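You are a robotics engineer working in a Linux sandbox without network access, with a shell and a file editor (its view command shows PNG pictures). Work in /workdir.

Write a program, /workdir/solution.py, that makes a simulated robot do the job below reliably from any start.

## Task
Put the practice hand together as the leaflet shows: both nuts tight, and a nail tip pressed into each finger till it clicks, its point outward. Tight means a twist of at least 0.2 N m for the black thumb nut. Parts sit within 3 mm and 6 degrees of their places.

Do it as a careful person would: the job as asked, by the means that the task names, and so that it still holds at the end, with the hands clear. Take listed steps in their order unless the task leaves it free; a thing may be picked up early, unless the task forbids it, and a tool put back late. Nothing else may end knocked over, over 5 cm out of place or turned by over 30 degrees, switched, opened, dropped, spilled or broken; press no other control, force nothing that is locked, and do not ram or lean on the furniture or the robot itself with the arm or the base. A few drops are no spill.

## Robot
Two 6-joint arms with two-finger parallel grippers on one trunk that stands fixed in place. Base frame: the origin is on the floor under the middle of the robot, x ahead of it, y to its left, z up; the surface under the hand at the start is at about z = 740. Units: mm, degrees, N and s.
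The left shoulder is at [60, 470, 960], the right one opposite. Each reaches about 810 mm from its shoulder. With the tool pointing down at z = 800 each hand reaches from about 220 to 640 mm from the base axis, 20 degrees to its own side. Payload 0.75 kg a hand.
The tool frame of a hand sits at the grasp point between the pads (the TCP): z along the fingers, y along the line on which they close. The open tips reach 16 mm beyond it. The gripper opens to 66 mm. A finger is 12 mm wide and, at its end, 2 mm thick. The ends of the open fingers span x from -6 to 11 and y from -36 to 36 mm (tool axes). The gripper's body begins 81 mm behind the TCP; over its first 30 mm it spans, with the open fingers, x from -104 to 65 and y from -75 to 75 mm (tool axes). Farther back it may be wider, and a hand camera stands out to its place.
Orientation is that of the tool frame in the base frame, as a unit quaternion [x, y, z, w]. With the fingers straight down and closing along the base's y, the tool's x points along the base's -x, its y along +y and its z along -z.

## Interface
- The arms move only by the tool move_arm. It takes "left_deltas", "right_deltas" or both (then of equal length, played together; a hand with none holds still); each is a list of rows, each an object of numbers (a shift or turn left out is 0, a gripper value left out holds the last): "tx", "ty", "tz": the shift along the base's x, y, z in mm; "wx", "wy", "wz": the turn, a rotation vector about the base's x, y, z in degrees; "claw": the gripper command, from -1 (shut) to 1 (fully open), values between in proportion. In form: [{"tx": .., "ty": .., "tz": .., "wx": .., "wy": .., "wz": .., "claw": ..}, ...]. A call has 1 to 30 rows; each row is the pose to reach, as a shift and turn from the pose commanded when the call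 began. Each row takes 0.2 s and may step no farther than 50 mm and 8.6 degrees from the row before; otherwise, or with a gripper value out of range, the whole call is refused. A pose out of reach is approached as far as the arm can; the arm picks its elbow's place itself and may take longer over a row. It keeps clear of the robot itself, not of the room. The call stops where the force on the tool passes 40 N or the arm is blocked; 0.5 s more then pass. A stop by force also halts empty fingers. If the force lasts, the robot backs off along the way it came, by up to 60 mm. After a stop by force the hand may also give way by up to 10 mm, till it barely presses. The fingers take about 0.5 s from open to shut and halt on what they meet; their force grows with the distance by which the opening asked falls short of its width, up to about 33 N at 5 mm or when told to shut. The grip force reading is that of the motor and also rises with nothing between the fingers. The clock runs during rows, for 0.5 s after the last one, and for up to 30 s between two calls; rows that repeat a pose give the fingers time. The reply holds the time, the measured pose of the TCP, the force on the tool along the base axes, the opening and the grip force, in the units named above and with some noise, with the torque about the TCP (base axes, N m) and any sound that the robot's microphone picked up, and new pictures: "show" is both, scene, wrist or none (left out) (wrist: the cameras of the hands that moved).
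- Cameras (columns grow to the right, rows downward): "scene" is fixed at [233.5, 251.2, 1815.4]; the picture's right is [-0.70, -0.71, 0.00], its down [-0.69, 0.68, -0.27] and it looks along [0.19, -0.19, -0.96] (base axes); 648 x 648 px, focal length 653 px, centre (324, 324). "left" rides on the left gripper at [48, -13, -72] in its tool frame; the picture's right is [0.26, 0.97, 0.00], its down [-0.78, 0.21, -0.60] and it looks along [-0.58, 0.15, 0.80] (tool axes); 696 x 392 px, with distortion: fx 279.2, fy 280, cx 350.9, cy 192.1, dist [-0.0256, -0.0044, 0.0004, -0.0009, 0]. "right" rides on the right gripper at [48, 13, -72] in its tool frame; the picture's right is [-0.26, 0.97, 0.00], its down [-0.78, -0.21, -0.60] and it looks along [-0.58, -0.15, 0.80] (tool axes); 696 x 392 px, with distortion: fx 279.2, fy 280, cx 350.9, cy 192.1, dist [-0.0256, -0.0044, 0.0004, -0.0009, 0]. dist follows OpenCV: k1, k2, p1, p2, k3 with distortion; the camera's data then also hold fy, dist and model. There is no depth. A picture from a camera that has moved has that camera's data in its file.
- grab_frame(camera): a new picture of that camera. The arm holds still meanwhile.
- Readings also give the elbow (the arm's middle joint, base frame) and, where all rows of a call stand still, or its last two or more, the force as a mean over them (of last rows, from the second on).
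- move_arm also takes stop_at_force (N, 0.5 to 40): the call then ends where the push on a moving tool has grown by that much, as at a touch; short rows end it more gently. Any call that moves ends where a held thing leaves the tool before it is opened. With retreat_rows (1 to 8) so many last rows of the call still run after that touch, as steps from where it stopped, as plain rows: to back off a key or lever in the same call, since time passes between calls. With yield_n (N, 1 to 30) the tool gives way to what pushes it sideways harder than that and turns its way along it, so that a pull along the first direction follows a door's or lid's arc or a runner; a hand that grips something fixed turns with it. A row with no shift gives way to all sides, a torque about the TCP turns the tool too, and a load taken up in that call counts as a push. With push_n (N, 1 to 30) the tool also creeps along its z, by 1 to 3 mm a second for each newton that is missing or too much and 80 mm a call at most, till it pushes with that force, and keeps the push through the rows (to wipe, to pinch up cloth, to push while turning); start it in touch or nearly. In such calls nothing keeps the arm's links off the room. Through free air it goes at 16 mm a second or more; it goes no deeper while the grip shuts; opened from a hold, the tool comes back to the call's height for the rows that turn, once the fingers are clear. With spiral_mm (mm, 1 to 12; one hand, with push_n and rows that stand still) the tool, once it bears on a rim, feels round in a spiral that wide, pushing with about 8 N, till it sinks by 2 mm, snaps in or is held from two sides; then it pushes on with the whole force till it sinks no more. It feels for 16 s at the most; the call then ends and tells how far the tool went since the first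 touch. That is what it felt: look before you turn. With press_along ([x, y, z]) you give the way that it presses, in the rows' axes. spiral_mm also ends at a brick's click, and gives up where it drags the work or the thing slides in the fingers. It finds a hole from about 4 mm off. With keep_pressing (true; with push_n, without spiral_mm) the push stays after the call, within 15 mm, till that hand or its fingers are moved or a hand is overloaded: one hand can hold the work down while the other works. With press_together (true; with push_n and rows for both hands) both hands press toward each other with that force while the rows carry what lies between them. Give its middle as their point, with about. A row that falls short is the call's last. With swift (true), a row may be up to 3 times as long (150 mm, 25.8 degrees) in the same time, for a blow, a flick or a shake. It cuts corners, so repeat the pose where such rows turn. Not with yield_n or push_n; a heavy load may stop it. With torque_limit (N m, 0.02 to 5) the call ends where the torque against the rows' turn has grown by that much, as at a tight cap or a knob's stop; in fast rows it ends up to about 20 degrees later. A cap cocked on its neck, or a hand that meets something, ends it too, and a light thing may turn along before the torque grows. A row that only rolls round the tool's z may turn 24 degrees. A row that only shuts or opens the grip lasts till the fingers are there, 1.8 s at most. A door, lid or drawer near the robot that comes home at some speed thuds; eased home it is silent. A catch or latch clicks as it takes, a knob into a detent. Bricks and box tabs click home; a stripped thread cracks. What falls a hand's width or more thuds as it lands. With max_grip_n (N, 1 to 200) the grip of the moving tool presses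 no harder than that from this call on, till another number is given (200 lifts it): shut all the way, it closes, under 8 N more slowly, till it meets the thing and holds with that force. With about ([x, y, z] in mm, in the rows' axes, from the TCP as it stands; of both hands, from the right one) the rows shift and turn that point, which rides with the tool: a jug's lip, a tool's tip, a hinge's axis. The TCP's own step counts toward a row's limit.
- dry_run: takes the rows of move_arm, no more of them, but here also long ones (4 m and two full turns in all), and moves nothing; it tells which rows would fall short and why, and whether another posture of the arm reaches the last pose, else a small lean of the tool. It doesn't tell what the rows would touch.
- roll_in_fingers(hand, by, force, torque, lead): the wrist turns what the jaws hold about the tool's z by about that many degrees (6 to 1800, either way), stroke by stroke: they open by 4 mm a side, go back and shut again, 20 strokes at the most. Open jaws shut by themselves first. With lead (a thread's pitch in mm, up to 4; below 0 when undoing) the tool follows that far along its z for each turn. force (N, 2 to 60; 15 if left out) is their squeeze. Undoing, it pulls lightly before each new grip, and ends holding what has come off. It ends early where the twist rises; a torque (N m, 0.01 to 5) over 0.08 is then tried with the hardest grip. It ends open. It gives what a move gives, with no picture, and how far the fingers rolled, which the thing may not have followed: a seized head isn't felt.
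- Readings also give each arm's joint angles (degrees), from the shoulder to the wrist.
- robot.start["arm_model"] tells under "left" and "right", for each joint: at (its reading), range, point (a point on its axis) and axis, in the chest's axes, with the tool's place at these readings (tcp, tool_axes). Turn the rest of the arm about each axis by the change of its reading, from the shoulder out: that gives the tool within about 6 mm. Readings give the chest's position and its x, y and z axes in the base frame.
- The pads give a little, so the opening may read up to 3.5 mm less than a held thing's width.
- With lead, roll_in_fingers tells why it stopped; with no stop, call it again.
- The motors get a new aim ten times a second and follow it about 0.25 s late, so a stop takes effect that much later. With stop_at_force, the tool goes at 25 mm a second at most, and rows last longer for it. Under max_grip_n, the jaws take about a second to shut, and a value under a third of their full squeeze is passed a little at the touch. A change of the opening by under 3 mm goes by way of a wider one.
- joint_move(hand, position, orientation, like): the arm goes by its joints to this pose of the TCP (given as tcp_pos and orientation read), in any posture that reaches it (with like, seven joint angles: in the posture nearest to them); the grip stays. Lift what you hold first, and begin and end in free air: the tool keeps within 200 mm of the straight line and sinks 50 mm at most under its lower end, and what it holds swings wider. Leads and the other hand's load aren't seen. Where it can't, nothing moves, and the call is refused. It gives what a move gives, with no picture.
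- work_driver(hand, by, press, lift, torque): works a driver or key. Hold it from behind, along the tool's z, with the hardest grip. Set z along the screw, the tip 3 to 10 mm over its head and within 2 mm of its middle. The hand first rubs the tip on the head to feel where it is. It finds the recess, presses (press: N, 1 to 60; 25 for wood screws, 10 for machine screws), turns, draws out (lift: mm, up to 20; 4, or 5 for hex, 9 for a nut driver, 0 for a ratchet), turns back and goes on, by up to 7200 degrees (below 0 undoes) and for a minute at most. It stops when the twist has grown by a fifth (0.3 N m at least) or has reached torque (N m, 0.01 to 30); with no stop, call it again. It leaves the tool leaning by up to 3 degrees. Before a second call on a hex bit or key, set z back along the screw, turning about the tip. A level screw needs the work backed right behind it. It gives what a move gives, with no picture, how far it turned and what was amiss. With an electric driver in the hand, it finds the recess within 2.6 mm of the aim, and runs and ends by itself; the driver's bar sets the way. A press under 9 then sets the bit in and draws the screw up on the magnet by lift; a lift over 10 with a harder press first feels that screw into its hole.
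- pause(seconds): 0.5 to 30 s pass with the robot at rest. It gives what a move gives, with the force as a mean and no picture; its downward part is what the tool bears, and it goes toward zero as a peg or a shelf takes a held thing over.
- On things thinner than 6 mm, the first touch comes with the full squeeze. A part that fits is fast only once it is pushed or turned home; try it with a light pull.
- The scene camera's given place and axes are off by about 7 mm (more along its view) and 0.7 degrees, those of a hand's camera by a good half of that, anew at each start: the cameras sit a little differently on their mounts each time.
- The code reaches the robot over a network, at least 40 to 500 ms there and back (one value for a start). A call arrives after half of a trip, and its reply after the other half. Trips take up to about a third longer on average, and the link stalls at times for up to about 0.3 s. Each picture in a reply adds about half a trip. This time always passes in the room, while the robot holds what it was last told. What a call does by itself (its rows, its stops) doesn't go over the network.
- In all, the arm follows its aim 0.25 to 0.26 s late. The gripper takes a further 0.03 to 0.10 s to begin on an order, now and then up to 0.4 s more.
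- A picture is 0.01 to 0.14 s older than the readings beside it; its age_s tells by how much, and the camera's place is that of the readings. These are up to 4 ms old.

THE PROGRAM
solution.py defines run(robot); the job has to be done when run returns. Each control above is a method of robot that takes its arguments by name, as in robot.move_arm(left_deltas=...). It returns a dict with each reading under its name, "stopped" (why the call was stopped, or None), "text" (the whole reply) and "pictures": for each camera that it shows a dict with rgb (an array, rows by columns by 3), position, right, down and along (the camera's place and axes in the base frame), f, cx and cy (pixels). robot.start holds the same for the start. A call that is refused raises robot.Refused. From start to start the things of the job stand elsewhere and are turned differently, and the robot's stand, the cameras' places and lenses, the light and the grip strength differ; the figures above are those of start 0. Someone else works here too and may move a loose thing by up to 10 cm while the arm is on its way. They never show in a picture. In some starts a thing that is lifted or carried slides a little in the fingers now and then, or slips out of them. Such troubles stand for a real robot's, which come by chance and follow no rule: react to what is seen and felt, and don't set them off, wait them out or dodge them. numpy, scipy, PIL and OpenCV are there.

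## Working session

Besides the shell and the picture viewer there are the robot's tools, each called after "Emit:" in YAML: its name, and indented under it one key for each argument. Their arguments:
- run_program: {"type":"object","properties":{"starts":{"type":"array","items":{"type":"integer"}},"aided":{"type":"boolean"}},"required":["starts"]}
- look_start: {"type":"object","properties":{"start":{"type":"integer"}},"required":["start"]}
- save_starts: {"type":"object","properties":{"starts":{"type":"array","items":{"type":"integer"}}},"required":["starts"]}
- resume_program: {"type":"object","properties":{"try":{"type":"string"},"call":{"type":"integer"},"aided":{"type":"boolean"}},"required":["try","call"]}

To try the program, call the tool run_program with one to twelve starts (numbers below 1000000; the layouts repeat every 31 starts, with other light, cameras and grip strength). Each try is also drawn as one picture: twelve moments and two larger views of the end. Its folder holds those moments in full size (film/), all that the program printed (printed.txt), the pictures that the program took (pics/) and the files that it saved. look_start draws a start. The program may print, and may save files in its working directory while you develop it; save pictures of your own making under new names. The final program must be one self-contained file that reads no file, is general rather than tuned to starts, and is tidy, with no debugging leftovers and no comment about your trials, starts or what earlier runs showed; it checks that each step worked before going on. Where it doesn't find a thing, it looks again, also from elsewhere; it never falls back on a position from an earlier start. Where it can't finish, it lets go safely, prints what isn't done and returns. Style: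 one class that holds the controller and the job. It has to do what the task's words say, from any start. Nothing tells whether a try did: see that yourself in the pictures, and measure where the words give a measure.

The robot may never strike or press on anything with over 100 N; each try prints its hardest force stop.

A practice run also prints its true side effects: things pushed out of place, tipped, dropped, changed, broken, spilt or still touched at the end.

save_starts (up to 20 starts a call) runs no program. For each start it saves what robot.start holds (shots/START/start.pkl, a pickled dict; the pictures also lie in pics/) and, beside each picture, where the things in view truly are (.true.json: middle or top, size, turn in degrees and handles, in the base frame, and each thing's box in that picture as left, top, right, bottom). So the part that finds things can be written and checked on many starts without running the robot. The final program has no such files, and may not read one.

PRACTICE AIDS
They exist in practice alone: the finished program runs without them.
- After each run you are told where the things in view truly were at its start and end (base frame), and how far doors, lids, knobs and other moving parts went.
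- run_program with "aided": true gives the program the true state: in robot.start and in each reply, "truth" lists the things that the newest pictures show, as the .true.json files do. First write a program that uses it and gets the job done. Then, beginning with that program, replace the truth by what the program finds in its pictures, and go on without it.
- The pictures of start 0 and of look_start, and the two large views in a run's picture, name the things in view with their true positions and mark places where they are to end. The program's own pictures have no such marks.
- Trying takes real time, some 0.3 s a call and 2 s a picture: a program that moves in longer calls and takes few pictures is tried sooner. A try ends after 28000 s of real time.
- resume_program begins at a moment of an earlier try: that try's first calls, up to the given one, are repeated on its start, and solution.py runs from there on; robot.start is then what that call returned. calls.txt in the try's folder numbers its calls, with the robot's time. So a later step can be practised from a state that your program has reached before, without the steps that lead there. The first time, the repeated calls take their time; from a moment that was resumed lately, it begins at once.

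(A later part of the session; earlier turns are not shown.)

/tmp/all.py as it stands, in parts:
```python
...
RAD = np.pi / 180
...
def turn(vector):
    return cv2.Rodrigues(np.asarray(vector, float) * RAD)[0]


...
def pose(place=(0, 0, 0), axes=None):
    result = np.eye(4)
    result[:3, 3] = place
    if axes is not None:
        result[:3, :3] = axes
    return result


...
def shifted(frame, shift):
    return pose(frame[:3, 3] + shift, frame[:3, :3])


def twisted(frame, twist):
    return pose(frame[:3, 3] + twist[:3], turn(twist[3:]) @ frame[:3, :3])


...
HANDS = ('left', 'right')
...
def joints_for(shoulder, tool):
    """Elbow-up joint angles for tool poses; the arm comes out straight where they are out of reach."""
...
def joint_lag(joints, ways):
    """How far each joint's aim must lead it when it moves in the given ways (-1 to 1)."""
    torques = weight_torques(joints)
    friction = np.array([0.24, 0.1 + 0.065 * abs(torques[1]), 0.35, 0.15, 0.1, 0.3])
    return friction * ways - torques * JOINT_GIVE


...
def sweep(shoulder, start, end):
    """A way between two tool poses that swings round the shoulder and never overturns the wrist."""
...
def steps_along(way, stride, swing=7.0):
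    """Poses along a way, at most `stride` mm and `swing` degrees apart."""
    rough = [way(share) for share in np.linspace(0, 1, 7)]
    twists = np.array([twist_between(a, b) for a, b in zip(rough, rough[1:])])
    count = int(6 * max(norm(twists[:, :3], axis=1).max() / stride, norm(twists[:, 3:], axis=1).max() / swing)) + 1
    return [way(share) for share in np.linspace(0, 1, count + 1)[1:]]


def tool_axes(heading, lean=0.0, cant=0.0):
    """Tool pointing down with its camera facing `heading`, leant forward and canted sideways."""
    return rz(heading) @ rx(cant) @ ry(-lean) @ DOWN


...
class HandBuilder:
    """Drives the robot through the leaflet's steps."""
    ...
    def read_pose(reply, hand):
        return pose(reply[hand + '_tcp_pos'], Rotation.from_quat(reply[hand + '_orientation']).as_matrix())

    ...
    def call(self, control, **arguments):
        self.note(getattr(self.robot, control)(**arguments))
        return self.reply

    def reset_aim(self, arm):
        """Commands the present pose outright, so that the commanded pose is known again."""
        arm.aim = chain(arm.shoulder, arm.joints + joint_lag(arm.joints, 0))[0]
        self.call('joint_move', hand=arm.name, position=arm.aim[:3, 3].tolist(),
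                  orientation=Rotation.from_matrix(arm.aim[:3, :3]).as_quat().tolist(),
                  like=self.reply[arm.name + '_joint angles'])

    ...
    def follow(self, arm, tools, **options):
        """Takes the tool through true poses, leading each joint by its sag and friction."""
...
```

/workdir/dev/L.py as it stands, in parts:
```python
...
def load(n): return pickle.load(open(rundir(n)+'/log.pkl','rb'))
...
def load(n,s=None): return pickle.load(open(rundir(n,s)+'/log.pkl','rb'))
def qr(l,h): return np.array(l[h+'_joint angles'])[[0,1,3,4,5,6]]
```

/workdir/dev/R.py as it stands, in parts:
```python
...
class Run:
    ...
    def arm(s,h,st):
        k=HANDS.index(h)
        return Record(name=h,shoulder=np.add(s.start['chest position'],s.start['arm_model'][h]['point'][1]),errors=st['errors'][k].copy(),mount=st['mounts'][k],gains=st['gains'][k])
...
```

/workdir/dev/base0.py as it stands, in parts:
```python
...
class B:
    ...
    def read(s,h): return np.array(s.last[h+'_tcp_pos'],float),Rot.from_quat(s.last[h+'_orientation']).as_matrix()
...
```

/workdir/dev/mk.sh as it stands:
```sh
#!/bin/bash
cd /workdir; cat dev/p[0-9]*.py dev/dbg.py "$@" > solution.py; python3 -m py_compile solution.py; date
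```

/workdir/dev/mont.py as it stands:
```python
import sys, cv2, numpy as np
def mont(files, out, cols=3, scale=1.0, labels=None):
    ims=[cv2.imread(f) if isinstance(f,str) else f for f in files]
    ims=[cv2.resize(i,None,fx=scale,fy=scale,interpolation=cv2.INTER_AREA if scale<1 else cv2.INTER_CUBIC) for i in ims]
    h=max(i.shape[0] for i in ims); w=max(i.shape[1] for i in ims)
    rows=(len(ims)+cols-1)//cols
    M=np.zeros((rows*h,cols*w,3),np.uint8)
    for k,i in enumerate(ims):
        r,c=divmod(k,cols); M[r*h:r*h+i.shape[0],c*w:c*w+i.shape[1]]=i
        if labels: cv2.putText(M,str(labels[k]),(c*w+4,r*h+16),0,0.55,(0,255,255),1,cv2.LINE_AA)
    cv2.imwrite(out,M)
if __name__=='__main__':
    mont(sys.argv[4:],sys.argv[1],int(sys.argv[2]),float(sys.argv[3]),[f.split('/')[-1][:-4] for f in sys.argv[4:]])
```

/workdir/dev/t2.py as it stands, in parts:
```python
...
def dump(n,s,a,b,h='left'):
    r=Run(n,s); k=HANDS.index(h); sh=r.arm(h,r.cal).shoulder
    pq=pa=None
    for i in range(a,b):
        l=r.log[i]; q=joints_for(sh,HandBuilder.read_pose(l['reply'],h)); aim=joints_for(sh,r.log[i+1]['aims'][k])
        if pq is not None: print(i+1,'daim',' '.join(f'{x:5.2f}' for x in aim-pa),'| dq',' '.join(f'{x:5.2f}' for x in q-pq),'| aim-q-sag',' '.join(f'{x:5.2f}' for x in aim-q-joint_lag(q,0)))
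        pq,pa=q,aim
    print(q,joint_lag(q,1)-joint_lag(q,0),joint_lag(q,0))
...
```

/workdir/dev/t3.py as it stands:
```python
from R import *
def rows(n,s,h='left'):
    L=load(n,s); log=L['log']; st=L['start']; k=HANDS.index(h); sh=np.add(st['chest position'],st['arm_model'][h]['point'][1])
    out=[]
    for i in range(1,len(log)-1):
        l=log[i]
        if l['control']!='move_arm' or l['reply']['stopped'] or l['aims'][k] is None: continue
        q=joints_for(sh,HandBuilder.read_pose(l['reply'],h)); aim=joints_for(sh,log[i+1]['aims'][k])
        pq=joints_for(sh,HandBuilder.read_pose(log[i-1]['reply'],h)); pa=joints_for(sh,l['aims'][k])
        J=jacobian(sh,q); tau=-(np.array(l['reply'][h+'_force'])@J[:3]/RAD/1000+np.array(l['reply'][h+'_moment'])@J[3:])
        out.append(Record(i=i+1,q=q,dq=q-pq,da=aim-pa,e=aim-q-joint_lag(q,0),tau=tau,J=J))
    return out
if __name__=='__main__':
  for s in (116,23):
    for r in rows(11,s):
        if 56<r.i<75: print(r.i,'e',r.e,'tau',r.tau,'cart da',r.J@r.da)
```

```bash
cd /workdir/dev && cat ../runs/009_start0/printed.txt; python3 - <<'E'
from L import *
log=load(9)
for name,rec in log:
    if name in('tiny','z 1row'): print(name); print(rec)
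E
cat > t4.py <<'E'
from t3 import *
import itertools
D=[]
for s in (116,23,85,54):
    L=load(11,s); log=L['log']; st=L['start']; sh=np.add(st['chest position'],st['arm_model']['left']['point'][1])
    for r in rows(11,s):
        if r.i>46 and r.i<97 and abs(r.da).max()>0.01 and abs(r.da).max()<3: r.aim=log[r.i]['aims'][0]; r.sh=sh; r.s=s; D.append(r)
print(len(D))
E=np.array([r.e for r in D]); dq=np.array([r.dq for r in D]); da=np.array([r.da for r in D])
for j in range(6):
    m=abs(dq[:,j])>0.1
    X=np.c_[np.ones(len(D)),np.sign(dq[:,j])]
    for nm,XX in (('plain',X),('+others',np.c_[X,np.delete(E,j,1),np.delete(np.clip(dq*10,-1,1),j,1)]),('+da',np.c_[X,da])):
        c=np.linalg.lstsq(XX[m],E[m,j],rcond=None)[0]; print(j+1,nm,m.sum(),round((E[m,j]-XX[m]@c).std(),3),c)
E
python3 t4.py
```

```text
hold [0.04 0.34 0.49 0.04 0.05 0.05 0.   0.04 0.  ] 23
pause [0.24 0.17 0.61 0.   0.05 0.06 0.   0.   0.  ] 42
j5 1row [0.4  0.44 0.36 0.05 0.05 0.04 0.03 0.2  0.  ] 57
j5 ramp [0.43 0.81 0.41 0.05 0.04 0.09 0.   0.21 0.18] 81
j5 hold [0.4  0.5  0.45 0.05 0.04 0.06 0.05 0.19 0.05] 104
j5 saf [0.33 0.49 0.2  0.   0.05 0.05 0.05 0.17 0.03] 120
j5 jm [0.49 0.33 0.1  0.   0.   0.   0.03 0.14 0.  ] 134
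z 1row [0.27 0.23 0.58 0.   0.08 0.11 0.03 0.07 0.08] 150
z ramp [0.23 0.38 0.52 0.05 0.07 0.07 0.03 0.08 0.03] 173
z hold [0.24 0.25 0.57 0.05 0.08 0.03 0.03 0.04 0.04] 197
z saf [0.24 0.32 0.37 0.04 0.04 0.07 0.03 0.06 0.04] 212
z jm [0.33 0.22 0.41 0.   0.05 0.1  0.03 0.07 0.03] 227
tiny [0.32 0.1  0.39 0.   0.01 0.05 0.   0.03 0.05] 242
j5 big [0.56 0.72 1.35 0.   0.05 0.16 0.1  0.15 0.13] 257
z 1row
[[-0.72 -2.34 -4.88 -0.2   0.43  0.1   0.43  0.09 -0.77]
 [-0.62 -2.04 -4.48 -0.2   0.45  0.13  0.44  0.14 -0.78]
 [-0.72 -2.14 -4.18 -0.2   0.47  0.05  0.45  0.19 -0.8 ]
 [-0.32 -2.04 -4.08 -0.2   0.4  -0.02  0.46  0.23 -0.82]
 [-0.42 -1.84 -3.98 -0.2   0.42 -0.09  0.47  0.28 -0.84]
 [-0.32 -1.84 -3.68 -0.2   0.44 -0.06  0.48  0.33 -0.85]
 [-0.32 -1.74 -4.48 -0.2   0.56 -0.13  0.49  0.18 -0.87]
 [-0.42 -1.84 -3.78 -0.2   0.48 -0.1   0.5   0.32 -0.89]
 [-0.32 -1.54 -4.38 -0.2   0.5  -0.17  0.51  0.17 -0.81]
 [-0.32 -1.54 -4.48 -0.2   0.52 -0.13  0.52  0.32 -0.82]
 [-0.12 -1.44 -4.78 -0.2   0.64 -0.2   0.43  0.26 -0.74]
 [-0.12 -1.44 -4.48 -0.2   0.66 -0.27  0.44  0.31 -0.66]
 [-0.82 -2.04 -5.68 -0.2   0.58  0.07  0.45  0.16 -0.68]
 [-1.02 -2.14 -5.18 -0.2   0.5   0.1   0.45  0.2  -0.69]]
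tiny
[[ 0.56 -2.61 -5.35 -0.3   0.6  -0.03  0.12  0.15 -0.25]
 [ 0.46 -2.71 -5.6  -0.2   0.59 -0.03  0.12  0.15 -0.25]
 [ 0.36 -2.71 -5.75 -0.2   0.59 -0.04  0.12  0.16 -0.25]
 [ 0.26 -2.81 -5.9  -0.2   0.69  0.06  0.12  0.17 -0.25]
 [ 0.06 -2.81 -5.95 -0.2   0.68  0.05  0.12  0.18 -0.25]
 [-0.04 -2.91 -6.2  -0.2   0.68  0.15  0.12  0.08 -0.25]
 [-0.24 -3.01 -6.35 -0.2   0.68  0.15  0.12  0.09 -0.26]
 [-0.44 -2.91 -6.5  -0.2   0.67  0.14  0.13  0.1  -0.26]
 [-0.54 -2.91 -6.65 -0.2   0.67  0.14  0.13  0.11 -0.26]
 [-0.64 -2.91 -6.8  -0.2   0.66  0.14  0.13  0.11 -0.26]
 [-0.64 -2.91 -6.85 -0.2   0.66  0.13  0.13  0.12 -0.16]
 [-0.84 -2.91 -7.   -0.2   0.66  0.13  0.13  0.13 -0.16]
 [-0.94 -2.91 -7.15 -0.2   0.65  0.22  0.13  0.14 -0.16]
 [-0.74 -2.61 -7.2  -0.2   0.65  0.22  0.13  0.04 -0.16]]
86
1 plain 6 0.017 [-0.04  0.31]
1 +others 6 0.0 [-0.02  0.13 -0.04 -0.04 -0.01  0.02  0.03  0.02 -0.01 -0.03 -0.06  0.12]
1 +da 6 0.0 [ 0.04  0.22  0.1  -0.04  0.01 -0.06  0.01 -0.04]
2 plain 35 0.339 [-0.06  0.69]
2 +others 35 0.269 [ 0.02  0.72 -0.69 -0.39  0.04 -0.36  0.08 -0.2   0.18  0.01 -0.05  0.06]
2 +da 35 0.15 [-0.09  0.74 -0.86  0.04  0.39  0.01 -0.02  0.  ]
3 plain 50 0.316 [-0.2   0.18]
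3 +others 50 0.179 [ 0.04  0.2  -0.87 -0.31  0.38 -0.54  0.31  0.04  0.14 -0.08  0.03 -0.1 ]
3 +da 50 0.297 [-0.2   0.17 -0.48 -0.07  0.1  -0.04 -0.04  0.  ]
4 plain 48 0.204 [-0.06  0.02]
4 +others 48 0.125 [-0.08  0.06 -0.01  0.09  0.17  0.14 -0.46  0.04 -0.06 -0.01 -0.02  0.15]
4 +da 48 0.164 [-0.06 -0.1   0.25  0.05  0.02  0.44 -0.    0.06]
5 plain 62 0.282 [ 0.13 -0.01]
5 +others 62 0.218 [ 0.1   0.03 -0.22 -0.04 -0.55  0.4   0.4  -0.08  0.02  0.13 -0.1  -0.1 ]
5 +da 62 0.232 [ 0.14 -0.08  0.15  0.15  0.18 -0.22  0.32 -0.  ]
6 plain 53 0.276 [0.02 0.18]
6 +others 53 0.175 [-0.07  0.25  0.17  0.05  0.18 -0.93  0.42 -0.08 -0.05  0.03  0.09  0.01]
6 +da 53 0.234 [0.04 0.05 0.09 0.   0.02 0.07 0.06 0.26]
```

```bash
cd /workdir/dev && cat > t5.py <<'E'
exec(open('t4.py').read().split("print(len(D))")[0])
E=np.array([r.e for r in D]); dq=np.array([r.dq for r in D])
# orientation error of the aim, estimated from wrist joints
fr=np.array([0.28,0.75,0.2,0.05,0.05,0.22])
W=np.array([(r.J@(r.e-fr*np.clip(r.dq*15,-1,1)))  for r in D])
def test(nm,f):
    N=np.array([joints_for(r.sh,pose(r.aim[:3,3],f(r)))-joints_for(r.sh,r.aim) for r in D])
    print(nm,N.std(0)[3:],[round(np.corrcoef(N[:,j],(E-fr*np.clip(dq*15,-1,1))[:,j])[0,1],2) for j in (3,4,5)])
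Rm=lambda r:Rotation.from_matrix(r.aim[:3,:3])
def orth(M): U,_,V=np.linalg.svd(M); return U@V
def Q(x,q): return np.round(x/q)*q
for q in (0.02,0.01,0.005,1/128,1/256,RAD,RAD/2):
    print('q',q)
    test(' quat',lambda r:Rotation.from_quat(Q(Rm(r).as_quat(),q)).as_matrix())
    test(' mat',lambda r:orth(Q(r.aim[:3,:3],q)))
    test(' rv',lambda r:Rotation.from_rotvec(Q(Rm(r).as_rotvec(),q)).as_matrix())
    test(' eul',lambda r:Rotation.from_euler('xyz',Q(Rm(r).as_euler('xyz'),q)).as_matrix())
    def d(r):
        w=(r.J@r.da)[3:]; return turn(Q(w*RAD,q)/RAD-w)@r.aim[:3,:3]
    test(' delta',d)
E
python3 t5.py
```

```text
q 0.02
 quat [0.93 1.05 1.1 ] [np.float64(0.01), np.float64(0.19), np.float64(-0.08)]
 mat [0.33 0.46 0.39] [np.float64(-0.01), np.float64(-0.01), np.float64(-0.08)]
 rv [0.35 0.53 0.37] [np.float64(0.02), np.float64(-0.06), np.float64(-0.12)]
 eul [0.44 0.54 0.51] [np.float64(-0.04), np.float64(-0.22), np.float64(0.03)]
 delta [0.39 0.48 0.47] [np.float64(-0.09), np.float64(-0.16), np.float64(-0.16)]
q 0.01
 quat [0.51 0.48 0.55] [np.float64(0.08), np.float64(-0.12), np.float64(0.06)]
 mat [0.15 0.19 0.18] [np.float64(-0.06), np.float64(0.05), np.float64(-0.15)]
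 rv [0.16 0.25 0.18] [np.float64(0.06), np.float64(-0.14), np.float64(0.07)]
 eul [0.24 0.29 0.29] [np.float64(-0.27), np.float64(-0.13), np.float64(-0.13)]
 delta [0.17 0.26 0.19] [np.float64(-0.25), np.float64(-0.18), np.float64(-0.08)]
q 0.005
 quat [0.23 0.27 0.25] [np.float64(0.03), np.float64(0.03), np.float64(0.09)]
 mat [0.08 0.1  0.09] [np.float64(0.11), np.float64(0.16), np.float64(0.06)]
 rv [0.09 0.13 0.09] [np.float64(0.07), np.float64(-0.07), np.float64(-0.07)]
 eul [0.11 0.14 0.13] [np.float64(0.01), np.float64(0.19), np.float64(-0.18)]
 delta [0.09 0.14 0.12] [np.float64(0.11), np.float64(-0.08), np.float64(0.05)]
q 0.0078125
 quat [0.3  0.46 0.45] [np.float64(-0.23), np.float64(0.09), np.float64(-0.1)]
 mat [0.12 0.13 0.13] [np.float64(-0.21), np.float64(0.2), np.float64(-0.02)]
 rv [0.13 0.18 0.15] [np.float64(-0.27), np.float64(-0.01), np.float64(-0.06)]
 eul [0.16 0.23 0.21] [np.float64(-0.22), np.float64(0.11), np.float64(-0.07)]
 delta [0.15 0.23 0.18] [np.float64(-0.19), np.float64(-0.12), np.float64(-0.07)]
q 0.00390625
 quat [0.17 0.21 0.19] [np.float64(-0.2), np.float64(-0.19), np.float64(-0.28)]
 mat [0.05 0.08 0.07] [np.float64(0.16), np.float64(-0.11), np.float64(0.09)]
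 rv [0.07 0.11 0.06] [np.float64(0.38), np.float64(-0.04), np.float64(0.28)]
 eul [0.09 0.1  0.11] [np.float64(0.04), np.float64(-0.23), np.float64(0.06)]
 delta [0.08 0.11 0.1 ] [np.float64(-0.01), np.float64(-0.03), np.float64(0.02)]
q 0.017453292519943295
 quat [0.69 0.92 0.82] [np.float64(0.11), np.float64(-0.12), np.float64(-0.0)]
 mat [0.33 0.32 0.36] [np.float64(-0.01), np.float64(-0.02), np.float64(-0.02)]
 rv [0.29 0.45 0.27] [np.float64(-0.06), np.float64(0.07), np.float64(-0.1)]
 eul [0.35 0.46 0.49] [np.float64(0.23), np.float64(0.0), np.float64(0.15)]
 delta [0.29 0.46 0.36] [np.float64(0.11), np.float64(-0.2), np.float64(-0.11)]
q 0.008726646259971648
 quat [0.42 0.47 0.49] [np.float64(-0.07), np.float64(-0.02), np.float64(0.02)]
 mat [0.14 0.17 0.16] [np.float64(0.08), np.float64(0.06), np.float64(-0.08)]
 rv [0.14 0.23 0.16] [np.float64(0.01), np.float64(-0.17), np.float64(-0.08)]
 eul [0.2  0.24 0.25] [np.float64(0.11), np.float64(0.1), np.float64(0.05)]
 delta [0.17 0.23 0.21] [np.float64(-0.21), np.float64(-0.22), np.float64(-0.07)]
```

```bash
cd /workdir/dev && cat > t5.py <<'E'
exec(open('t4.py').read().split("print(len(D))")[0])
fr=np.array([0.28,0.75,0.2,0.1,0.1,0.25])
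prev=None; A=[]
for r in D:
    n=-(r.e-fr*np.clip(r.dq*15,-1,1)); 
    if abs(r.dq[5])<0.05: n[5]=-(r.e[5]-np.clip(r.tau[5]*4,-.25,.25))
    w=np.linalg.solve(np.linalg.inv(r.J)[3:,3:],n[3:]); r.w=w
    if prev is not None and prev.s==r.s and r.i-prev.i==1:
        c=(r.J@r.da); A.append(np.r_[c[3:],c[3:]+w-prev.w])
        if r.s in(116,23): print(r.s,r.i,'cmd',c,'noise',w,'actual inc',c[3:]+w-prev.w)
    prev=r
A=np.array(A)
for j in range(3):
    qs=np.arange(0.2,1.3,0.01); p=[np.cos(2*np.pi*A[:,3+j]/q).mean() for q in qs]; print(j,[(round(q,2),round(x,2)) for q,x in zip(qs[::6],p[::6])].__repr__().replace('np.float64',''))
E
python3 t5.py
```

```text
116 58 cmd [ 1.15 -1.29  0.04 -0.35 -0.33 -0.13] noise [0.07 0.01 0.21] actual inc [-0.25 -0.16  0.11]
116 59 cmd [ 2.95 -1.88 13.81 -1.15 -1.13 -0.09] noise [-0.09 -0.15  0.34] actual inc [-1.31 -1.29  0.04]
116 60 cmd [-1.69  2.72 -0.12  0.25  0.24 -0.19] noise [ 0.    0.08 -0.02] actual inc [ 0.34  0.46 -0.54]
116 61 cmd [ 0.36 -0.38  0.27 -0.18 -0.13  1.09] noise [ 0.1   0.02 -0.33] actual inc [-0.09 -0.19  0.77]
116 62 cmd [ 0.13 -0.9   0.34 -0.27 -0.05  0.05] noise [-0.06  0.09  0.16] actual inc [-0.44  0.02  0.55]
116 63 cmd [ 0.71 -0.75  0.68 -0.14 -0.22 -1.41] noise [-0.15  0.02  0.04] actual inc [-0.23 -0.29 -1.53]
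116 64 cmd [-1.45  1.47 -1.87  0.31  0.27 -0.69] noise [-0.16 -0.26  0.24] actual inc [ 0.3  -0.01 -0.49]
116 65 cmd [ 1.4  -1.48  2.28 -0.5  -0.48 -0.03] noise [ 0.31 -0.13 -0.17] actual inc [-0.03 -0.35 -0.43]
116 68 cmd [ 0.07 -0.78 -0.   -0.23 -0.02  0.05] noise [ 0.44 -0.01 -0.22] actual inc [ 0.05  0.06 -0.05]
116 69 cmd [-0.08 -0.68 -0.   -0.2   0.02  0.06] noise [-0.16  0.02 -0.03] actual inc [-0.8   0.05  0.24]
116 70 cmd [-1.32  3.01 -2.74  0.72  0.15 -1.24] noise [-0.11 -0.27  0.13] actual inc [ 0.77 -0.14 -1.08]
116 71 cmd [ 0.21 -0.21  1.31 -0.17 -0.11  1.02] noise [ 0.05 -0.07 -0.02] actual inc [-0.01  0.09  0.87]
116 72 cmd [ 0.76 -1.96  2.21 -0.64 -0.29  0.08] noise [ 0.58 -0.13 -0.1 ] actual inc [-0.11 -0.34  0.  ]
116 73 cmd [ 0.39 -1.14  1.59 -0.39 -0.17  0.05] noise [ 0.08 -0.22 -0.56] actual inc [-0.88 -0.26 -0.41]
116 74 cmd [-2.15  2.17 -2.81  0.49  0.38 -1.2 ] noise [ 0.11 -0.06  0.34] actual inc [ 0.51  0.54 -0.3 ]
23 53 cmd [ 0.11 -1.35 -0.02 -0.4  -0.04  0.22] noise [ 0.01 -0.2  -0.04] actual inc [-0.54 -0.51  0.11]
23 54 cmd [-0.72  0.27 -0.03  0.08  0.21 -0.01] noise [ 0.08 -0.57  0.28] actual inc [ 0.16 -0.17  0.32]
23 55 cmd [ 3.76 -1.68  8.41 -0.5  -1.13  0.03] noise [ 0.13 -0.08 -0.13] actual inc [-0.46 -0.63 -0.37]
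23 62 cmd [ 2.1   1.21  0.13  0.32 -0.62  0.55] noise [ 0.08  0.08 -0.39] actual inc [ 0.41 -0.54  0.19]
23 63 cmd [ 1.1  -4.55 14.41 -1.8  -0.8   0.38] noise [-0.15 -0.    0.1 ] actual inc [-2.03 -0.88  0.87]
23 64 cmd [-0.14  2.52 -1.65  0.65 -0.08 -1.39] noise [-0.23 -0.02  0.03] actual inc [ 0.56 -0.09 -1.46]
23 65 cmd [ 0.13 -0.2   1.05 -0.09 -0.07  0.01] noise [0.01 0.11 0.02] actual inc [ 0.15  0.06 -0.01]
23 66 cmd [ 0.16 -0.16  1.01 -0.12 -0.09  0.7 ] noise [-0.24  0.05 -0.2 ] actual inc [-0.36 -0.15  0.48]
23 69 cmd [ 3.11 -6.07 16.54 -2.23 -1.44 -1.33] noise [-0.03 -0.01 -0.01] actual inc [-2.02 -1.24 -1.21]
23 70 cmd [-1.42  3.3  -2.99  0.44  0.43 -0.06] noise [-0.27 -0.32  0.06] actual inc [0.2  0.12 0.01]
23 71 cmd [ 0.64  0.65 -0.    0.01  0.   -0.15] noise [-0.3  -0.52  0.23] actual inc [-0.02 -0.2   0.02]
23 72 cmd [ 0.54  0.56 -0.    0.01  0.   -0.04] noise [-0.11 -0.01  0.04] actual inc [ 0.19  0.51 -0.23]
23 73 cmd [ 0.63 -2.7   0.05 -0.78 -0.18  0.15] noise [-0.11 -0.04 -0.27] actual inc [-0.78 -0.21 -0.15]
23 74 cmd [-1.72  1.71 -2.18  0.34  0.31 -0.59] noise [-0.14 -0.34  0.15] actual inc [ 0.31  0.01 -0.17]
23 75 cmd [-0.55  0.55 -0.7   0.11  0.1  -0.26] noise [-0.21 -0.14  0.32] actual inc [ 0.03  0.3  -0.08]
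23 76 cmd [ -3.44  -2.98 -15.54   2.34   0.61   1.38] noise [-0.15  0.02 -0.28] actual inc [2.41 0.77 0.77]
23 91 cmd [ 1.99 -1.1   2.23 -0.51 -0.34  0.81] noise [ 0.03 -0.46 -0.06] actual inc [-0.32 -0.56  0.84]
23 92 cmd [ 0.98 -0.85  2.3   0.05  0.05 -0.45] noise [-0.13 -0.22  0.17] actual inc [-0.1   0.29 -0.22]
23 93 cmd [ 0.28 -0.12  0.31  0.08 -0.05 -0.27] noise [-0.18  0.06  0.07] actual inc [ 0.02  0.23 -0.37]
0 [((0.2), (0.01)), ((0.26), (0.07)), ((0.32), (-0.08)), ((0.38), (-0.01)), ((0.44), (0.08)), ((0.5), (0.1)), ((0.56), (0.01)), ((0.62), (0.04)), ((0.68), (0.06)), ((0.74), (0.06)), ((0.8), (0.06)), ((0.86), (0.07)), ((0.92), (0.09)), ((0.98), (0.12)), ((1.04), (0.16)), ((1.1), (0.19)), ((1.16), (0.21)), ((1.22), (0.23)), ((1.28), (0.24))]
1 [((0.2), (0.0)), ((0.26), (0.16)), ((0.32), (0.03)), ((0.38), (-0.07)), ((0.44), (-0.06)), ((0.5), (-0.05)), ((0.56), (-0.01)), ((0.62), (0.0)), ((0.68), (0.01)), ((0.74), (0.02)), ((0.8), (0.03)), ((0.86), (0.04)), ((0.92), (0.07)), ((0.98), (0.1)), ((1.04), (0.13)), ((1.1), (0.17)), ((1.16), (0.21)), ((1.22), (0.24)), ((1.28), (0.28))]
2 [((0.2), (-0.02)), ((0.26), (0.09)), ((0.32), (-0.03)), ((0.38), (0.07)), ((0.44), (0.05)), ((0.5), (0.11)), ((0.56), (0.07)), ((0.62), (0.02)), ((0.68), (0.02)), ((0.74), (0.04)), ((0.8), (0.06)), ((0.86), (0.08)), ((0.92), (0.1)), ((0.98), (0.12)), ((1.04), (0.14)), ((1.1), (0.16)), ((1.16), (0.18)), ((1.22), (0.2)), ((1.28), (0.21))]
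```

```bash
cd /workdir/dev && cat > e8.py <<'E'
def run(robot):
    b=HandBuilder(robot); b.say=print; log=[]
    L,R=b.arms
    for a in b.arms: b.reset_aim(a)
    def go(a,T,**kw): return b.follow(a,steps_along(sweep(a.shoulder,a.tool,T),35)+[T],**kw)
    go(L,pose([330,500,900],tool_axes(30,-10))); T0=pose([420,-100,870],tool_axes(20,0))
    a=R; sh=a.shoulder; rng=np.random.default_rng(1)
    def mv(tw,rows=1,**kw):
        b.call('move_arm',right_deltas=[dict(zip(('tx','ty','tz','wx','wy','wz'),map(float,tw)))]*rows,**kw); a.aim=twisted(a.aim,tw)
    def test(name,steps,**kw):
        go(a,shifted(T0,[0,0,10])); go(a,T0); rec=[]
        for s in steps:
            mv(np.array(s,float),**kw); rec.append(dict(s=s,aim=a.aim,reply={k:v for k,v in b.reply.items() if k.startswith('right')}))
        log.append((name,rec))
    e=np.eye(6)
    test('yaw .1',[e[5]*3]+[e[5]*.1]*30)
    test('yaw rnd',[e[5]*3]+[e[5]*x for x in rng.uniform(.3,3,30)])
    test('wy .1',[e[4]*3]+[e[4]*.1]*30)
    test('x .2',[e[0]*15]+[e[0]*.2]*30)
    test('yaw .1+z',[e[5]*3]+[e[5]*.1-e[2]*2]*24)
    pickle.dump((sh,log),open('log.pkl','wb'))
E
./mk.sh dev/e8.py
```

```text
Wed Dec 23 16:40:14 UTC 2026
```

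Emit:
run_program:
  starts: [0]

```text
start 0: the program ran to its end; ended at 157 s after 162 calls; force stops 0; side effects: none; picture: runs/012_start0/film.png
truly, at the start (base frame, mm): hand rest middle [461.0, 25.0, 784.0], turned -90.0 degrees; round riser middle [294.0, 133.0, 749.0], turned -126.0 degrees; round riser middle [286.0, -86.0, 749.0], turned 83.0 degrees; finger bolster middle [320.0, 371.0, 760.0], turned 64.0 degrees; palm shell middle [517.0, 205.0, 755.0], turned -90.0 degrees; practice thumb middle [553.0, -327.0, 755.0], turned -65.0 degrees; medium practice finger middle [578.0, -139.0, 755.0], turned 74.0 degrees; long practice finger middle [333.0, -429.0, 749.0], turned 116.0 degrees; medium practice finger middle [498.0, -90.0, 755.0], turned 93.0 degrees; short practice finger middle [583.0, -422.0, 749.0], turned -153.0 degrees; domed hand shell middle [547.0, 370.0, 753.0], turned -133.0 degrees; black thumb nut middle [616.0, -236.0, 747.0], turned 127.0 degrees; black thumb nut middle [561.0, -264.0, 752.0], turned 22.0 degrees; red nail tip middle [408.0, -130.0, 757.0], turned -90.0 degrees; red nail tip middle [408.0, -180.0, 757.0], turned -90.0 degrees; red nail tip middle [408.0, -230.0, 757.0], turned -90.0 degrees
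truly, at the end (base frame, mm): hand rest middle [461.0, 25.0, 784.0], turned -90.0 degrees; round riser middle [294.0, 133.0, 749.0], turned -126.0 degrees; round riser middle [286.0, -86.0, 749.0], turned 83.0 degrees; finger bolster middle [320.0, 371.0, 760.0], turned 64.0 degrees; palm shell middle [517.0, 205.0, 755.0], turned -90.0 degrees; practice thumb middle [553.0, -327.0, 755.0], turned -65.0 degrees; medium practice finger middle [578.0, -139.0, 755.0], turned 74.0 degrees; medium practice finger middle [498.0, -90.0, 755.0], turned 93.0 degrees; short practice finger middle [583.0, -422.0, 749.0], turned -153.0 degrees; domed hand shell middle [547.0, 370.0, 753.0], turned -133.0 degrees; black thumb nut middle [616.0, -236.0, 747.0], turned 127.0 degrees; black thumb nut middle [561.0, -264.0, 752.0], turned 22.0 degrees; red nail tip middle [408.0, -130.0, 757.0], turned -90.0 degrees; red nail tip middle [408.0, -180.0, 757.0], turned -90.0 degrees; red nail tip middle [408.0, -230.0, 757.0], turned -90.0 degrees; red nail tip middle [408.0, -280.0, 757.0], turned -90.0 degrees
```

```bash
cd /workdir/dev && cat > t6.py <<'E'
from V import *
sh,log=load(12)
print(log[0][1][3]['reply'])
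for name,rec in log:
    print(name)
    Q=np.array([joints_for(sh,HandBuilder.read_pose(r['reply'],'right')) for r in rec]); A=np.array([joints_for(sh,r['aim']) for r in rec])
    for j in ((5,) if 'yaw' in name else (3,4)):
        if 'rnd' in name: print(' da',np.diff(A[:,j]))
        print(' j',j+1,'dq',np.diff(Q[:,j])); print('   e',(A-Q)[1:,j])
    if name[0]=='x': print(np.diff([r['reply']['right_tcp_pos'][0] for r in rec]))
E
python3 t6.py
```

```text
{'right_tcp_pos': [419.2, -100.5, 867.2], 'right_orientation': [-0.202, 0.979, -0.001, -0.001], 'right_force': [-0.6, -0.7, 0.5], 'right_moment': [0.03, -0.05, -0.07], 'right_gripper_width': 65.9, 'right_grip_force': 0.0, 'right_joint angles': [45.8, 37.8, 0.0, 70.4, 0.0, 72.0, 22.5], 'right_elbow': [220.8, -304.0, 1161.0], "right joints allow a turn about the tool's z of": [150.0, -190.0]}
yaw .1
 j 6 dq [-0.22 -0.01 -0.35 -0.04  0.01 -0.1  -0.34  0.02  0.01 -0.13  0.04  0.   -0.41 -0.06 -0.04 -0.   -0.52 -0.01  0.01 -0.    0.05  0.   -0.12 -0.48  0.01 -0.04  0.01  0.01
 -0.49  0.01]
   e [-0.52 -0.61 -0.36 -0.42 -0.53 -0.53 -0.29 -0.41 -0.52 -0.49 -0.63 -0.73 -0.43 -0.47 -0.53 -0.64 -0.22 -0.31 -0.41 -0.51 -0.67 -0.77 -0.75 -0.37 -0.48 -0.53 -0.64 -0.75
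 -0.36 -0.47]
yaw rnd
 da [-1.7  -2.89 -0.7  -2.89 -1.15 -1.46 -2.56 -1.42 -1.8  -0.38 -2.36 -1.77 -1.2  -2.45 -1.13 -1.54 -0.67 -1.4  -0.86 -1.02 -2.35 -1.07 -1.62 -2.97 -2.92 -2.27 -1.78 -1.06
 -0.74 -2.94]
 j 6 dq [-1.54 -2.86 -0.73 -2.81 -1.01 -1.72 -2.51 -1.69 -1.71 -0.56 -2.24 -1.71 -1.39 -2.16 -1.22 -1.35 -1.03 -1.18 -1.07 -0.9  -2.   -1.31 -1.61 -3.09 -2.55 -2.59 -1.56 -1.28
 -0.91 -2.58]
   e [-0.57 -0.61 -0.58 -0.66 -0.8  -0.55 -0.59 -0.32 -0.41 -0.23 -0.35 -0.41 -0.22 -0.51 -0.42 -0.61 -0.25 -0.47 -0.26 -0.38 -0.72 -0.48 -0.5  -0.39 -0.76 -0.44 -0.65 -0.42
 -0.25 -0.61]
wy .1
 j 4 dq [ 0.22 -0.   -0.   -0.09  0.32 -0.   -0.   -0.    0.09  0.36 -0.   -0.   -0.   -0.    0.    0.31 -0.    0.06 -0.06  0.06 -0.    0.33 -0.   -0.   -0.   -0.06  0.39 -0.
 -0.   -0.  ]
   e [-0.02  0.06  0.13  0.29  0.04  0.11  0.18  0.25  0.23 -0.06  0.01  0.08  0.15  0.22  0.29  0.05  0.12  0.12  0.26  0.26  0.33  0.08  0.15  0.22  0.29  0.42  0.1   0.17
  0.24  0.31]
 j 5 dq [ 0.18  0.21  0.03  0.46  0.13  0.03  0.07  0.03 -0.09  0.57  0.01  0.03  0.04  0.01 -0.04  0.58  0.03  0.11 -0.1   0.18  0.07  0.75  0.04 -0.    0.03 -0.19  0.58  0.04
  0.23  0.01]
   e [ 0.4   0.31  0.39  0.04  0.03  0.12  0.16  0.25  0.45 -0.    0.1   0.19  0.26  0.36  0.52  0.06  0.14  0.15  0.36  0.3   0.34 -0.29 -0.22 -0.1  -0.02  0.29 -0.18 -0.1
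 -0.22 -0.11]
x .2
 j 4 dq [-0.   -0.   -0.    0.03 -0.03 -0.   -0.   -0.   -0.   -0.   -0.    0.03 -0.03 -0.   -0.    0.03 -0.03  0.   -0.   -0.    0.03 -0.03 -0.   -0.   -0.   -0.   -0.    0.03
  0.   -0.03]
   e [-0.17 -0.17 -0.17 -0.2  -0.17 -0.17 -0.17 -0.17 -0.17 -0.17 -0.17 -0.2  -0.17 -0.17 -0.17 -0.2  -0.17 -0.17 -0.16 -0.16 -0.19 -0.16 -0.16 -0.16 -0.16 -0.16 -0.16 -0.19
 -0.19 -0.16]
 j 5 dq [ 0.21 -0.    0.03 -0.25  0.23  0.01  0.11  0.02  0.03  0.01  0.05 -0.25  0.27  0.03  0.03 -0.23  0.22  0.09  0.01  0.03 -0.22  0.22  0.03  0.03  0.05 -0.01  0.01 -0.22
  0.01  0.21]
   e [-0.23 -0.2  -0.2   0.07 -0.13 -0.12 -0.2  -0.2  -0.2  -0.19 -0.21  0.06 -0.19 -0.19 -0.19  0.07 -0.12 -0.19 -0.17 -0.17  0.07 -0.12 -0.12 -0.12 -0.15 -0.11 -0.1   0.15
  0.16 -0.01]
[1.  0.1 0.1 0.1 0.1 0.1 0.3 0.3 0.1 0.1 0.4 0.1 0.  0.2 0.1 0.1 0.  0.2 0.1 0.2 0.1 0.7 0.1 0.2 0.2 0.  0.1 0.2 0.1 0. ]
yaw .1+z
 j 6 dq [-0.17 -0.04  0.08 -0.59 -0.04 -0.03  0.02 -0.   -0.67 -0.05  0.05 -0.02  0.02  0.1  -0.01 -0.52 -0.23  0.04 -0.11  0.06  0.02 -0.02 -0.53 -0.03]
   e [-0.5  -0.57 -0.75 -0.26 -0.32 -0.39 -0.51 -0.61 -0.04 -0.09 -0.24 -0.32 -0.43 -0.63 -0.73 -0.3  -0.17 -0.31 -0.31 -0.47 -0.59 -0.68 -0.24 -0.31]
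```

```bash
cd /workdir/dev && cat > t2.py <<'E'
from R import *
def dump(n,s,a,b,h='left'):
    r=Run(n,s); k=HANDS.index(h); sh=r.arm(h,r.cal).shoulder
    pq=pa=None
    for i in range(a,b):
        l=r.log[i]; q0=joints_for(sh,HandBuilder.read_pose(l['reply'],h)); aim=joints_for(sh,r.log[i+1]['aims'][k])
        q=qr(l['reply'],h)*([-1,1,1,-1,1,-1] if h=='left' else 1)
        if pq is not None: print(i+1,'daim',' '.join(f'{x:5.2f}' for x in aim-pa),'| dq',' '.join(f'{x:4.1f}' for x in q-pq),'| e',' '.join(f'{x:5.2f}' for x in aim-q-joint_lag(q,0)),'| ik-q',' '.join(f'{x:5.2f}' for x in q0-q))
        pq,pa=q,aim
if __name__=='__main__':
    dump(11,116,56,76); dump(11,23,60,76)
E
python3 t2.py
```

```text
58 daim -0.00 -0.00  0.00 -0.00 -0.49  0.10 | dq  0.0  0.2  0.0  0.0 -0.1  0.0 | e  0.26  0.45  0.13 -0.11 -0.38  0.33 | ik-q -0.02 -0.16  0.25  0.01 -0.17 -0.06
59 daim  0.09 -1.53  0.00 -0.00 -0.10  0.17 | dq  0.0  0.0  0.0  0.0 -0.5  0.0 | e  0.35 -1.07  0.13 -0.11  0.03  0.50 | ik-q -0.00 -0.15  0.16 -0.01 -0.10 -0.05
60 daim  0.08 -0.38  0.71 -0.00 -0.00  0.27 | dq  0.1 -0.4  0.4  0.0  0.0  0.5 | e  0.32 -1.05  0.44 -0.11  0.03  0.27 | ik-q -0.01 -0.11  0.08 -0.07  0.01  0.08
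61 daim  0.00 -0.03  0.00 -0.00 -0.13 -1.10 | dq  0.0  0.0  0.0  0.0  0.0 -0.4 | e  0.32 -1.08  0.44 -0.11 -0.10 -0.43 | ik-q -0.01 -0.16  0.14 -0.07  0.01  0.13
62 daim  0.00 -0.04 -0.00 -0.17 -0.19 -0.00 | dq  0.0 -0.1  0.0 -0.3  0.1 -0.2 | e  0.32 -1.02  0.44  0.03 -0.40 -0.23 | ik-q  0.05 -0.19  0.36  0.01 -0.26 -0.05
63 daim  0.00 -0.07  0.00 -0.00 -0.26  1.40 | dq  0.0  0.0  0.0 -0.1 -0.5  1.0 | e  0.32 -1.09  0.44  0.13 -0.15  0.18 | ik-q  0.04 -0.22  0.28  0.07 -0.19 -0.03
64 daim  0.00 -0.00  0.38 -0.00 -0.00  0.69 | dq  0.0 -0.1  0.5  0.0 -0.3  0.4 | e  0.32 -0.99  0.31  0.13  0.15  0.46 | ik-q  0.03 -0.21  0.32  0.14 -0.19 -0.12
65 daim -0.00 -0.25  0.00 -0.00 -0.44 -0.00 | dq  0.1 -0.2  0.3  0.2  0.0  0.2 | e  0.22 -1.04  0.01 -0.07 -0.29  0.26 | ik-q -0.07 -0.11  0.16  0.16 -0.16 -0.05
66 daim  0.00 -0.00  0.00 -0.00  0.00 -0.00 | dq  0.0  0.0 -0.1  0.0  0.0  0.0 | e  0.22 -1.04  0.11 -0.07 -0.29  0.26 | ik-q -0.03 -0.05  0.12 -0.01 -0.01 -0.04
67 daim -0.00  0.06  0.00 -0.10 -0.16 -1.42 | dq  0.0  0.0  0.0  0.0 -0.1 -0.9 | e  0.22 -0.98  0.11 -0.18 -0.35 -0.26 | ik-q -0.02 -0.16  0.26 -0.00 -0.17 -0.02
68 daim  0.00  0.00  0.00 -0.15 -0.18 -0.00 | dq  0.0  0.0  0.0  0.0  0.0  0.0 | e  0.22 -0.98  0.11 -0.33 -0.53 -0.26 | ik-q -0.01 -0.13  0.18 -0.00 -0.13 -0.01
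69 daim  0.00  0.00  0.00 -0.17 -0.13 -0.00 | dq  0.0  0.0  0.0 -0.5 -0.5  0.0 | e  0.22 -0.98  0.11  0.00 -0.15 -0.26 | ik-q  0.03 -0.20  0.25 -0.04 -0.21 -0.02
70 daim  0.00  0.00  0.56  0.38  0.00  1.10 | dq  0.0  0.0  0.5  0.4 -0.4  0.4 | e  0.22 -0.98  0.17 -0.02  0.25  0.44 | ik-q -0.03 -0.18  0.15  0.02 -0.06 -0.06
71 daim  0.00 -0.15 -0.00 -0.00 -0.00 -1.02 | dq  0.0 -0.1  0.1  0.1  0.2 -0.4 | e  0.22 -1.03  0.07 -0.12  0.05 -0.18 | ik-q  0.02 -0.08  0.12 -0.05 -0.07  0.02
72 daim  0.00 -0.24  0.00 -0.26 -0.42 -0.00 | dq  0.0  0.0 -0.1  0.0  0.2 -0.1 | e  0.22 -1.27  0.17 -0.38 -0.57 -0.08 | ik-q -0.02 -0.12  0.21  0.06 -0.16 -0.11
73 daim  0.00 -0.17  0.00 -0.16 -0.22 -0.00 | dq  0.0 -0.4  0.0 -0.2 -0.8  0.0 | e  0.22 -1.04  0.18 -0.34  0.03 -0.08 | ik-q  0.01 -0.16  0.23 -0.03 -0.07  0.07
74 daim  0.00 -0.00  0.56 -0.00  0.00  1.21 | dq  0.0  0.0  0.0 -0.1  0.2  0.5 | e  0.22 -1.04  0.73 -0.24 -0.17  0.63 | ik-q -0.03 -0.19  0.28  0.01 -0.19 -0.08
75 daim -0.63  3.35 -2.52  0.82  2.02 -1.97 | dq  0.0  1.5 -1.9  0.6  2.1 -0.8 | e -0.40  0.82  0.11 -0.02 -0.27 -0.54 | ik-q -0.04 -0.13  0.18  0.06 -0.06 -0.10
76 daim -0.00 -0.00  0.00 -0.00  0.00 -0.00 | dq -0.1  0.0  0.0  0.0  0.0  0.0 | e -0.30  0.82  0.11 -0.02 -0.27 -0.54 | ik-q  0.06 -0.11  0.13  0.06 -0.03 -0.09
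62 daim  0.00  0.00 -0.00  0.74 -0.16 -0.84 | dq  0.0  0.3  0.1  0.5 -0.1 -0.1 | e  0.24  0.43  0.23  0.19 -0.23 -0.61 | ik-q  0.01 -0.04  0.11  0.08 -0.01  0.01
63 daim  0.00 -1.61  0.00 -0.76 -0.23 -0.11 | dq  0.0 -0.1  0.0 -0.6 -0.4 -0.4 | e  0.24 -1.07  0.23  0.04 -0.05 -0.32 | ik-q  0.03 -0.11  0.16  0.04 -0.12 -0.09
64 daim  0.00  0.00  0.35  0.52  0.00  1.19 | dq  0.1 -0.1  0.2  0.3 -0.1  0.7 | e  0.14 -0.98  0.38  0.27  0.05  0.17 | ik-q -0.04 -0.12  0.16  0.00 -0.13  0.00
65 daim  0.00 -0.12  0.00 -0.02 -0.00  0.00 | dq  0.0  0.0  0.0  0.0  0.0  0.1 | e  0.14 -1.09  0.38  0.25  0.05  0.07 | ik-q -0.05 -0.05  0.02  0.07  0.08 -0.12
66 daim  0.00 -0.11  0.00 -0.00 -0.00 -0.70 | dq  0.0 -0.2  0.1  0.0  0.0  0.0 | e  0.14 -1.01  0.28  0.25  0.05 -0.62 | ik-q -0.05 -0.12  0.09  0.05 -0.08 -0.13
67 daim  0.00 -0.00  0.00 -0.00  0.00  0.00 | dq  0.0  0.0  0.0  0.0  0.0 -0.1 | e  0.14 -1.01  0.28  0.25  0.05 -0.52 | ik-q -0.05 -0.14  0.08  0.05 -0.05 -0.02
68 daim  0.00  1.64  0.00 -0.00  0.00 -0.75 | dq  0.0  0.0  0.5  0.1 -0.3 -0.8 | e  0.14  0.63 -0.22  0.15  0.35 -0.48 | ik-q -0.00 -0.13  0.07  0.04 -0.07 -0.10
69 daim  0.00 -1.83  0.00 -0.64 -0.82  1.55 | dq  0.0 -0.2 -0.1 -0.4 -0.4  0.9 | e  0.14 -1.00 -0.12 -0.09 -0.06  0.17 | ik-q -0.00 -0.04  0.06 -0.00 -0.01 -0.06
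70 daim  0.15 -0.00  0.60 -0.00 -0.00  0.21 | dq  0.0 -0.2  0.5  0.0 -0.5  0.1 | e  0.28 -0.81 -0.02 -0.09  0.44  0.28 | ik-q -0.03 -0.15  0.21 -0.01 -0.11 -0.09
71 daim  0.10  0.00  0.00 -0.00  0.00  0.26 | dq  0.0 -0.1  0.2  0.0 -0.1  0.0 | e  0.39 -0.71 -0.22 -0.09  0.54  0.53 | ik-q -0.04 -0.13  0.23  0.04 -0.25 -0.13
72 daim  0.09  0.00 -0.00 -0.00  0.00  0.13 | dq  0.2  0.0  0.0  0.0  0.3  0.4 | e  0.27 -0.71 -0.22 -0.09  0.24  0.26 | ik-q  0.01 -0.07  0.07 -0.06 -0.00  0.02
73 daim  0.00  0.00  0.00 -0.46 -0.68  0.00 | dq  0.0  0.0  0.0 -0.4 -0.5  0.2 | e  0.27 -0.71 -0.22 -0.14  0.06  0.06 | ik-q  0.03 -0.12  0.09 -0.10 -0.02  0.12
74 daim  0.00  0.00  0.44 -0.00  0.00  0.59 | dq  0.0  0.0  0.2 -0.1 -0.3  0.1 | e  0.27 -0.71  0.02 -0.04  0.36  0.55 | ik-q  0.01 -0.07  0.07  0.06 -0.06  0.01
75 daim  0.00  0.00  0.14 -0.00  0.00  0.26 | dq  0.0  0.0  0.1  0.0  0.0  0.3 | e  0.27 -0.71  0.06 -0.04  0.36  0.51 | ik-q  0.03 -0.08  0.07  0.00 -0.04 -0.04
76 daim -0.99  2.69 -1.73  1.35  1.29 -2.84 | dq -0.4  1.2 -1.3  1.0  1.4 -1.6 | e -0.32  0.79 -0.37  0.30  0.23 -0.72 | ik-q  0.04 -0.04  0.04  0.07 -0.04 -0.10
```

```bash
cd /workdir/dev && cat > t6.py <<'E'
from V import *
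sh,log=load(12)
np.set_printoptions(linewidth=250)
for name,rec in log:
    print(name)
    Q=np.array([qr(r['reply'],'right') for r in rec]); A=np.array([joints_for(sh,r['aim']) for r in rec])
    for j in ((5,) if 'yaw' in name else (0,1,2,3,4,5) if 'wy' in name else (0,1,2,4)):
        if 'rnd' in name: print(' da',np.diff(A[:,j]));print('   e',(A-Q)[1:,j])
        print(' j',j+1,'dq',(np.diff(Q[:,j])*10).round().astype(int))
    if 'yaw' in name: print(' Mz',np.array([r['reply']['right_moment'][2]*100 for r in rec[1:]]).round().astype(int))
E
python3 t6.py
```

```text
yaw .1
 j 6 dq [-2  0 -4 -1  0  0 -4  0  0  0  0  0 -5 -1  0  0 -5  0  0  0  0  0  0 -5  0  0  0  0 -6  0]
 Mz [-11  -4  -7  -6  -9 -10  -7  -6  -7  -7  -4  -8  -9  -4  -9  -7 -10  -5  -3  -5  -3  -4  -4  -5  -4  -7  -8  -7  -7 -10]
yaw rnd
 da [-1.7  -2.89 -0.7  -2.89 -1.15 -1.46 -2.56 -1.42 -1.8  -0.38 -2.36 -1.77 -1.2  -2.45 -1.13 -1.54 -0.67 -1.4  -0.86 -1.02 -2.35 -1.07 -1.62 -2.97 -2.92 -2.27 -1.78 -1.06 -0.74 -2.94]
   e [-0.45 -0.54 -0.54 -0.63 -0.68 -0.54 -0.6  -0.22 -0.32 -0.1  -0.36 -0.42 -0.33 -0.38 -0.41 -0.55 -0.21 -0.42 -0.27 -0.39 -0.64 -0.4  -0.53 -0.4  -0.62 -0.4  -0.47 -0.43 -0.27 -0.51]
 j 6 dq [-16 -28  -7 -28 -11 -16 -25 -18 -17  -6 -21 -17 -13 -24 -11 -14 -10 -12 -10  -9 -21 -13 -15 -31 -27 -25 -17 -11  -9 -27]
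 Mz [ -9  -5 -10  -8  -5  -6  -7  -8  -8  -8 -10  -8  -7 -11  -4  -7  -8  -6  -8 -13  -9  -9 -14  -8  -6  -8 -10  -8  -9  -7]
wy .1
 j 1 dq [-2  0  0  0 -2  0  0  0  0 -1  0  0  0  0  0 -2  0  0  0  0  0 -1  0  0  0  0  0 -1  0  0]
 j 2 dq [1 2 0 2 0 0 0 0 1 3 0 0 0 1 0 2 0 1 0 0 0 4 0 0 0 1 2 0 2 0]
 j 3 dq [-2 -4  0 -2 -1  0  0  0 -1 -6 -1  0  0 -1  0 -2 -1  0  0 -1  0 -8  0  0 -1  0 -2  0 -5  0]
 j 4 dq [2 0 0 0 3 0 0 0 0 4 0 0 0 0 0 4 0 0 0 0 0 3 0 0 0 0 3 1 0 0]
 j 5 dq [1 2 0 5 1 0 0 0 0 8 0 0 0 0 0 5 0 0 0 1 0 9 0 0 0 0 4 1 2 0]
 j 6 dq [ 0 -1  0  0 -3  0  0  0  0 -2  0  0  0  0  0 -4  0  0  0  0  0 -2  0  0  0  0  0  0  0  0]
x .2
 j 1 dq [ 0 -1  0  0  0  0  0  0  0  0  0  0  0  0  0  0 -1  0  0  0  0  0  0  0 -1  0  0  0  0  0]
 j 2 dq [2 0 0 0 1 0 2 0 0 1 0 0 0 0 0 0 1 0 0 0 0 3 0 0 0 0 1 0 0 0]
 j 3 dq [-4  0 -1  0  0 -1 -3  0 -1  0  0 -1  0  0 -1  0  0 -1  0  0 -1 -3  0  0 -1  0  0 -1  0  0]
 j 5 dq [2 0 0 0 0 0 2 0 0 0 0 0 1 0 0 0 1 0 0 0 0 1 0 0 0 0 0 0 0 1]
yaw .1+z
 j 6 dq [-3  0  0 -5  0  0 -1  0 -5  0 -1  0  0  0  0 -4 -2  0  0  0  0  0 -7  0]
 Mz [ -9  -6  -7 -12  -9  -5  -7  -6  -6  -7 -11  -7  -6  -4  -9  -8 -10 -11  -4  -9  -7  -9  -9  -3]
```

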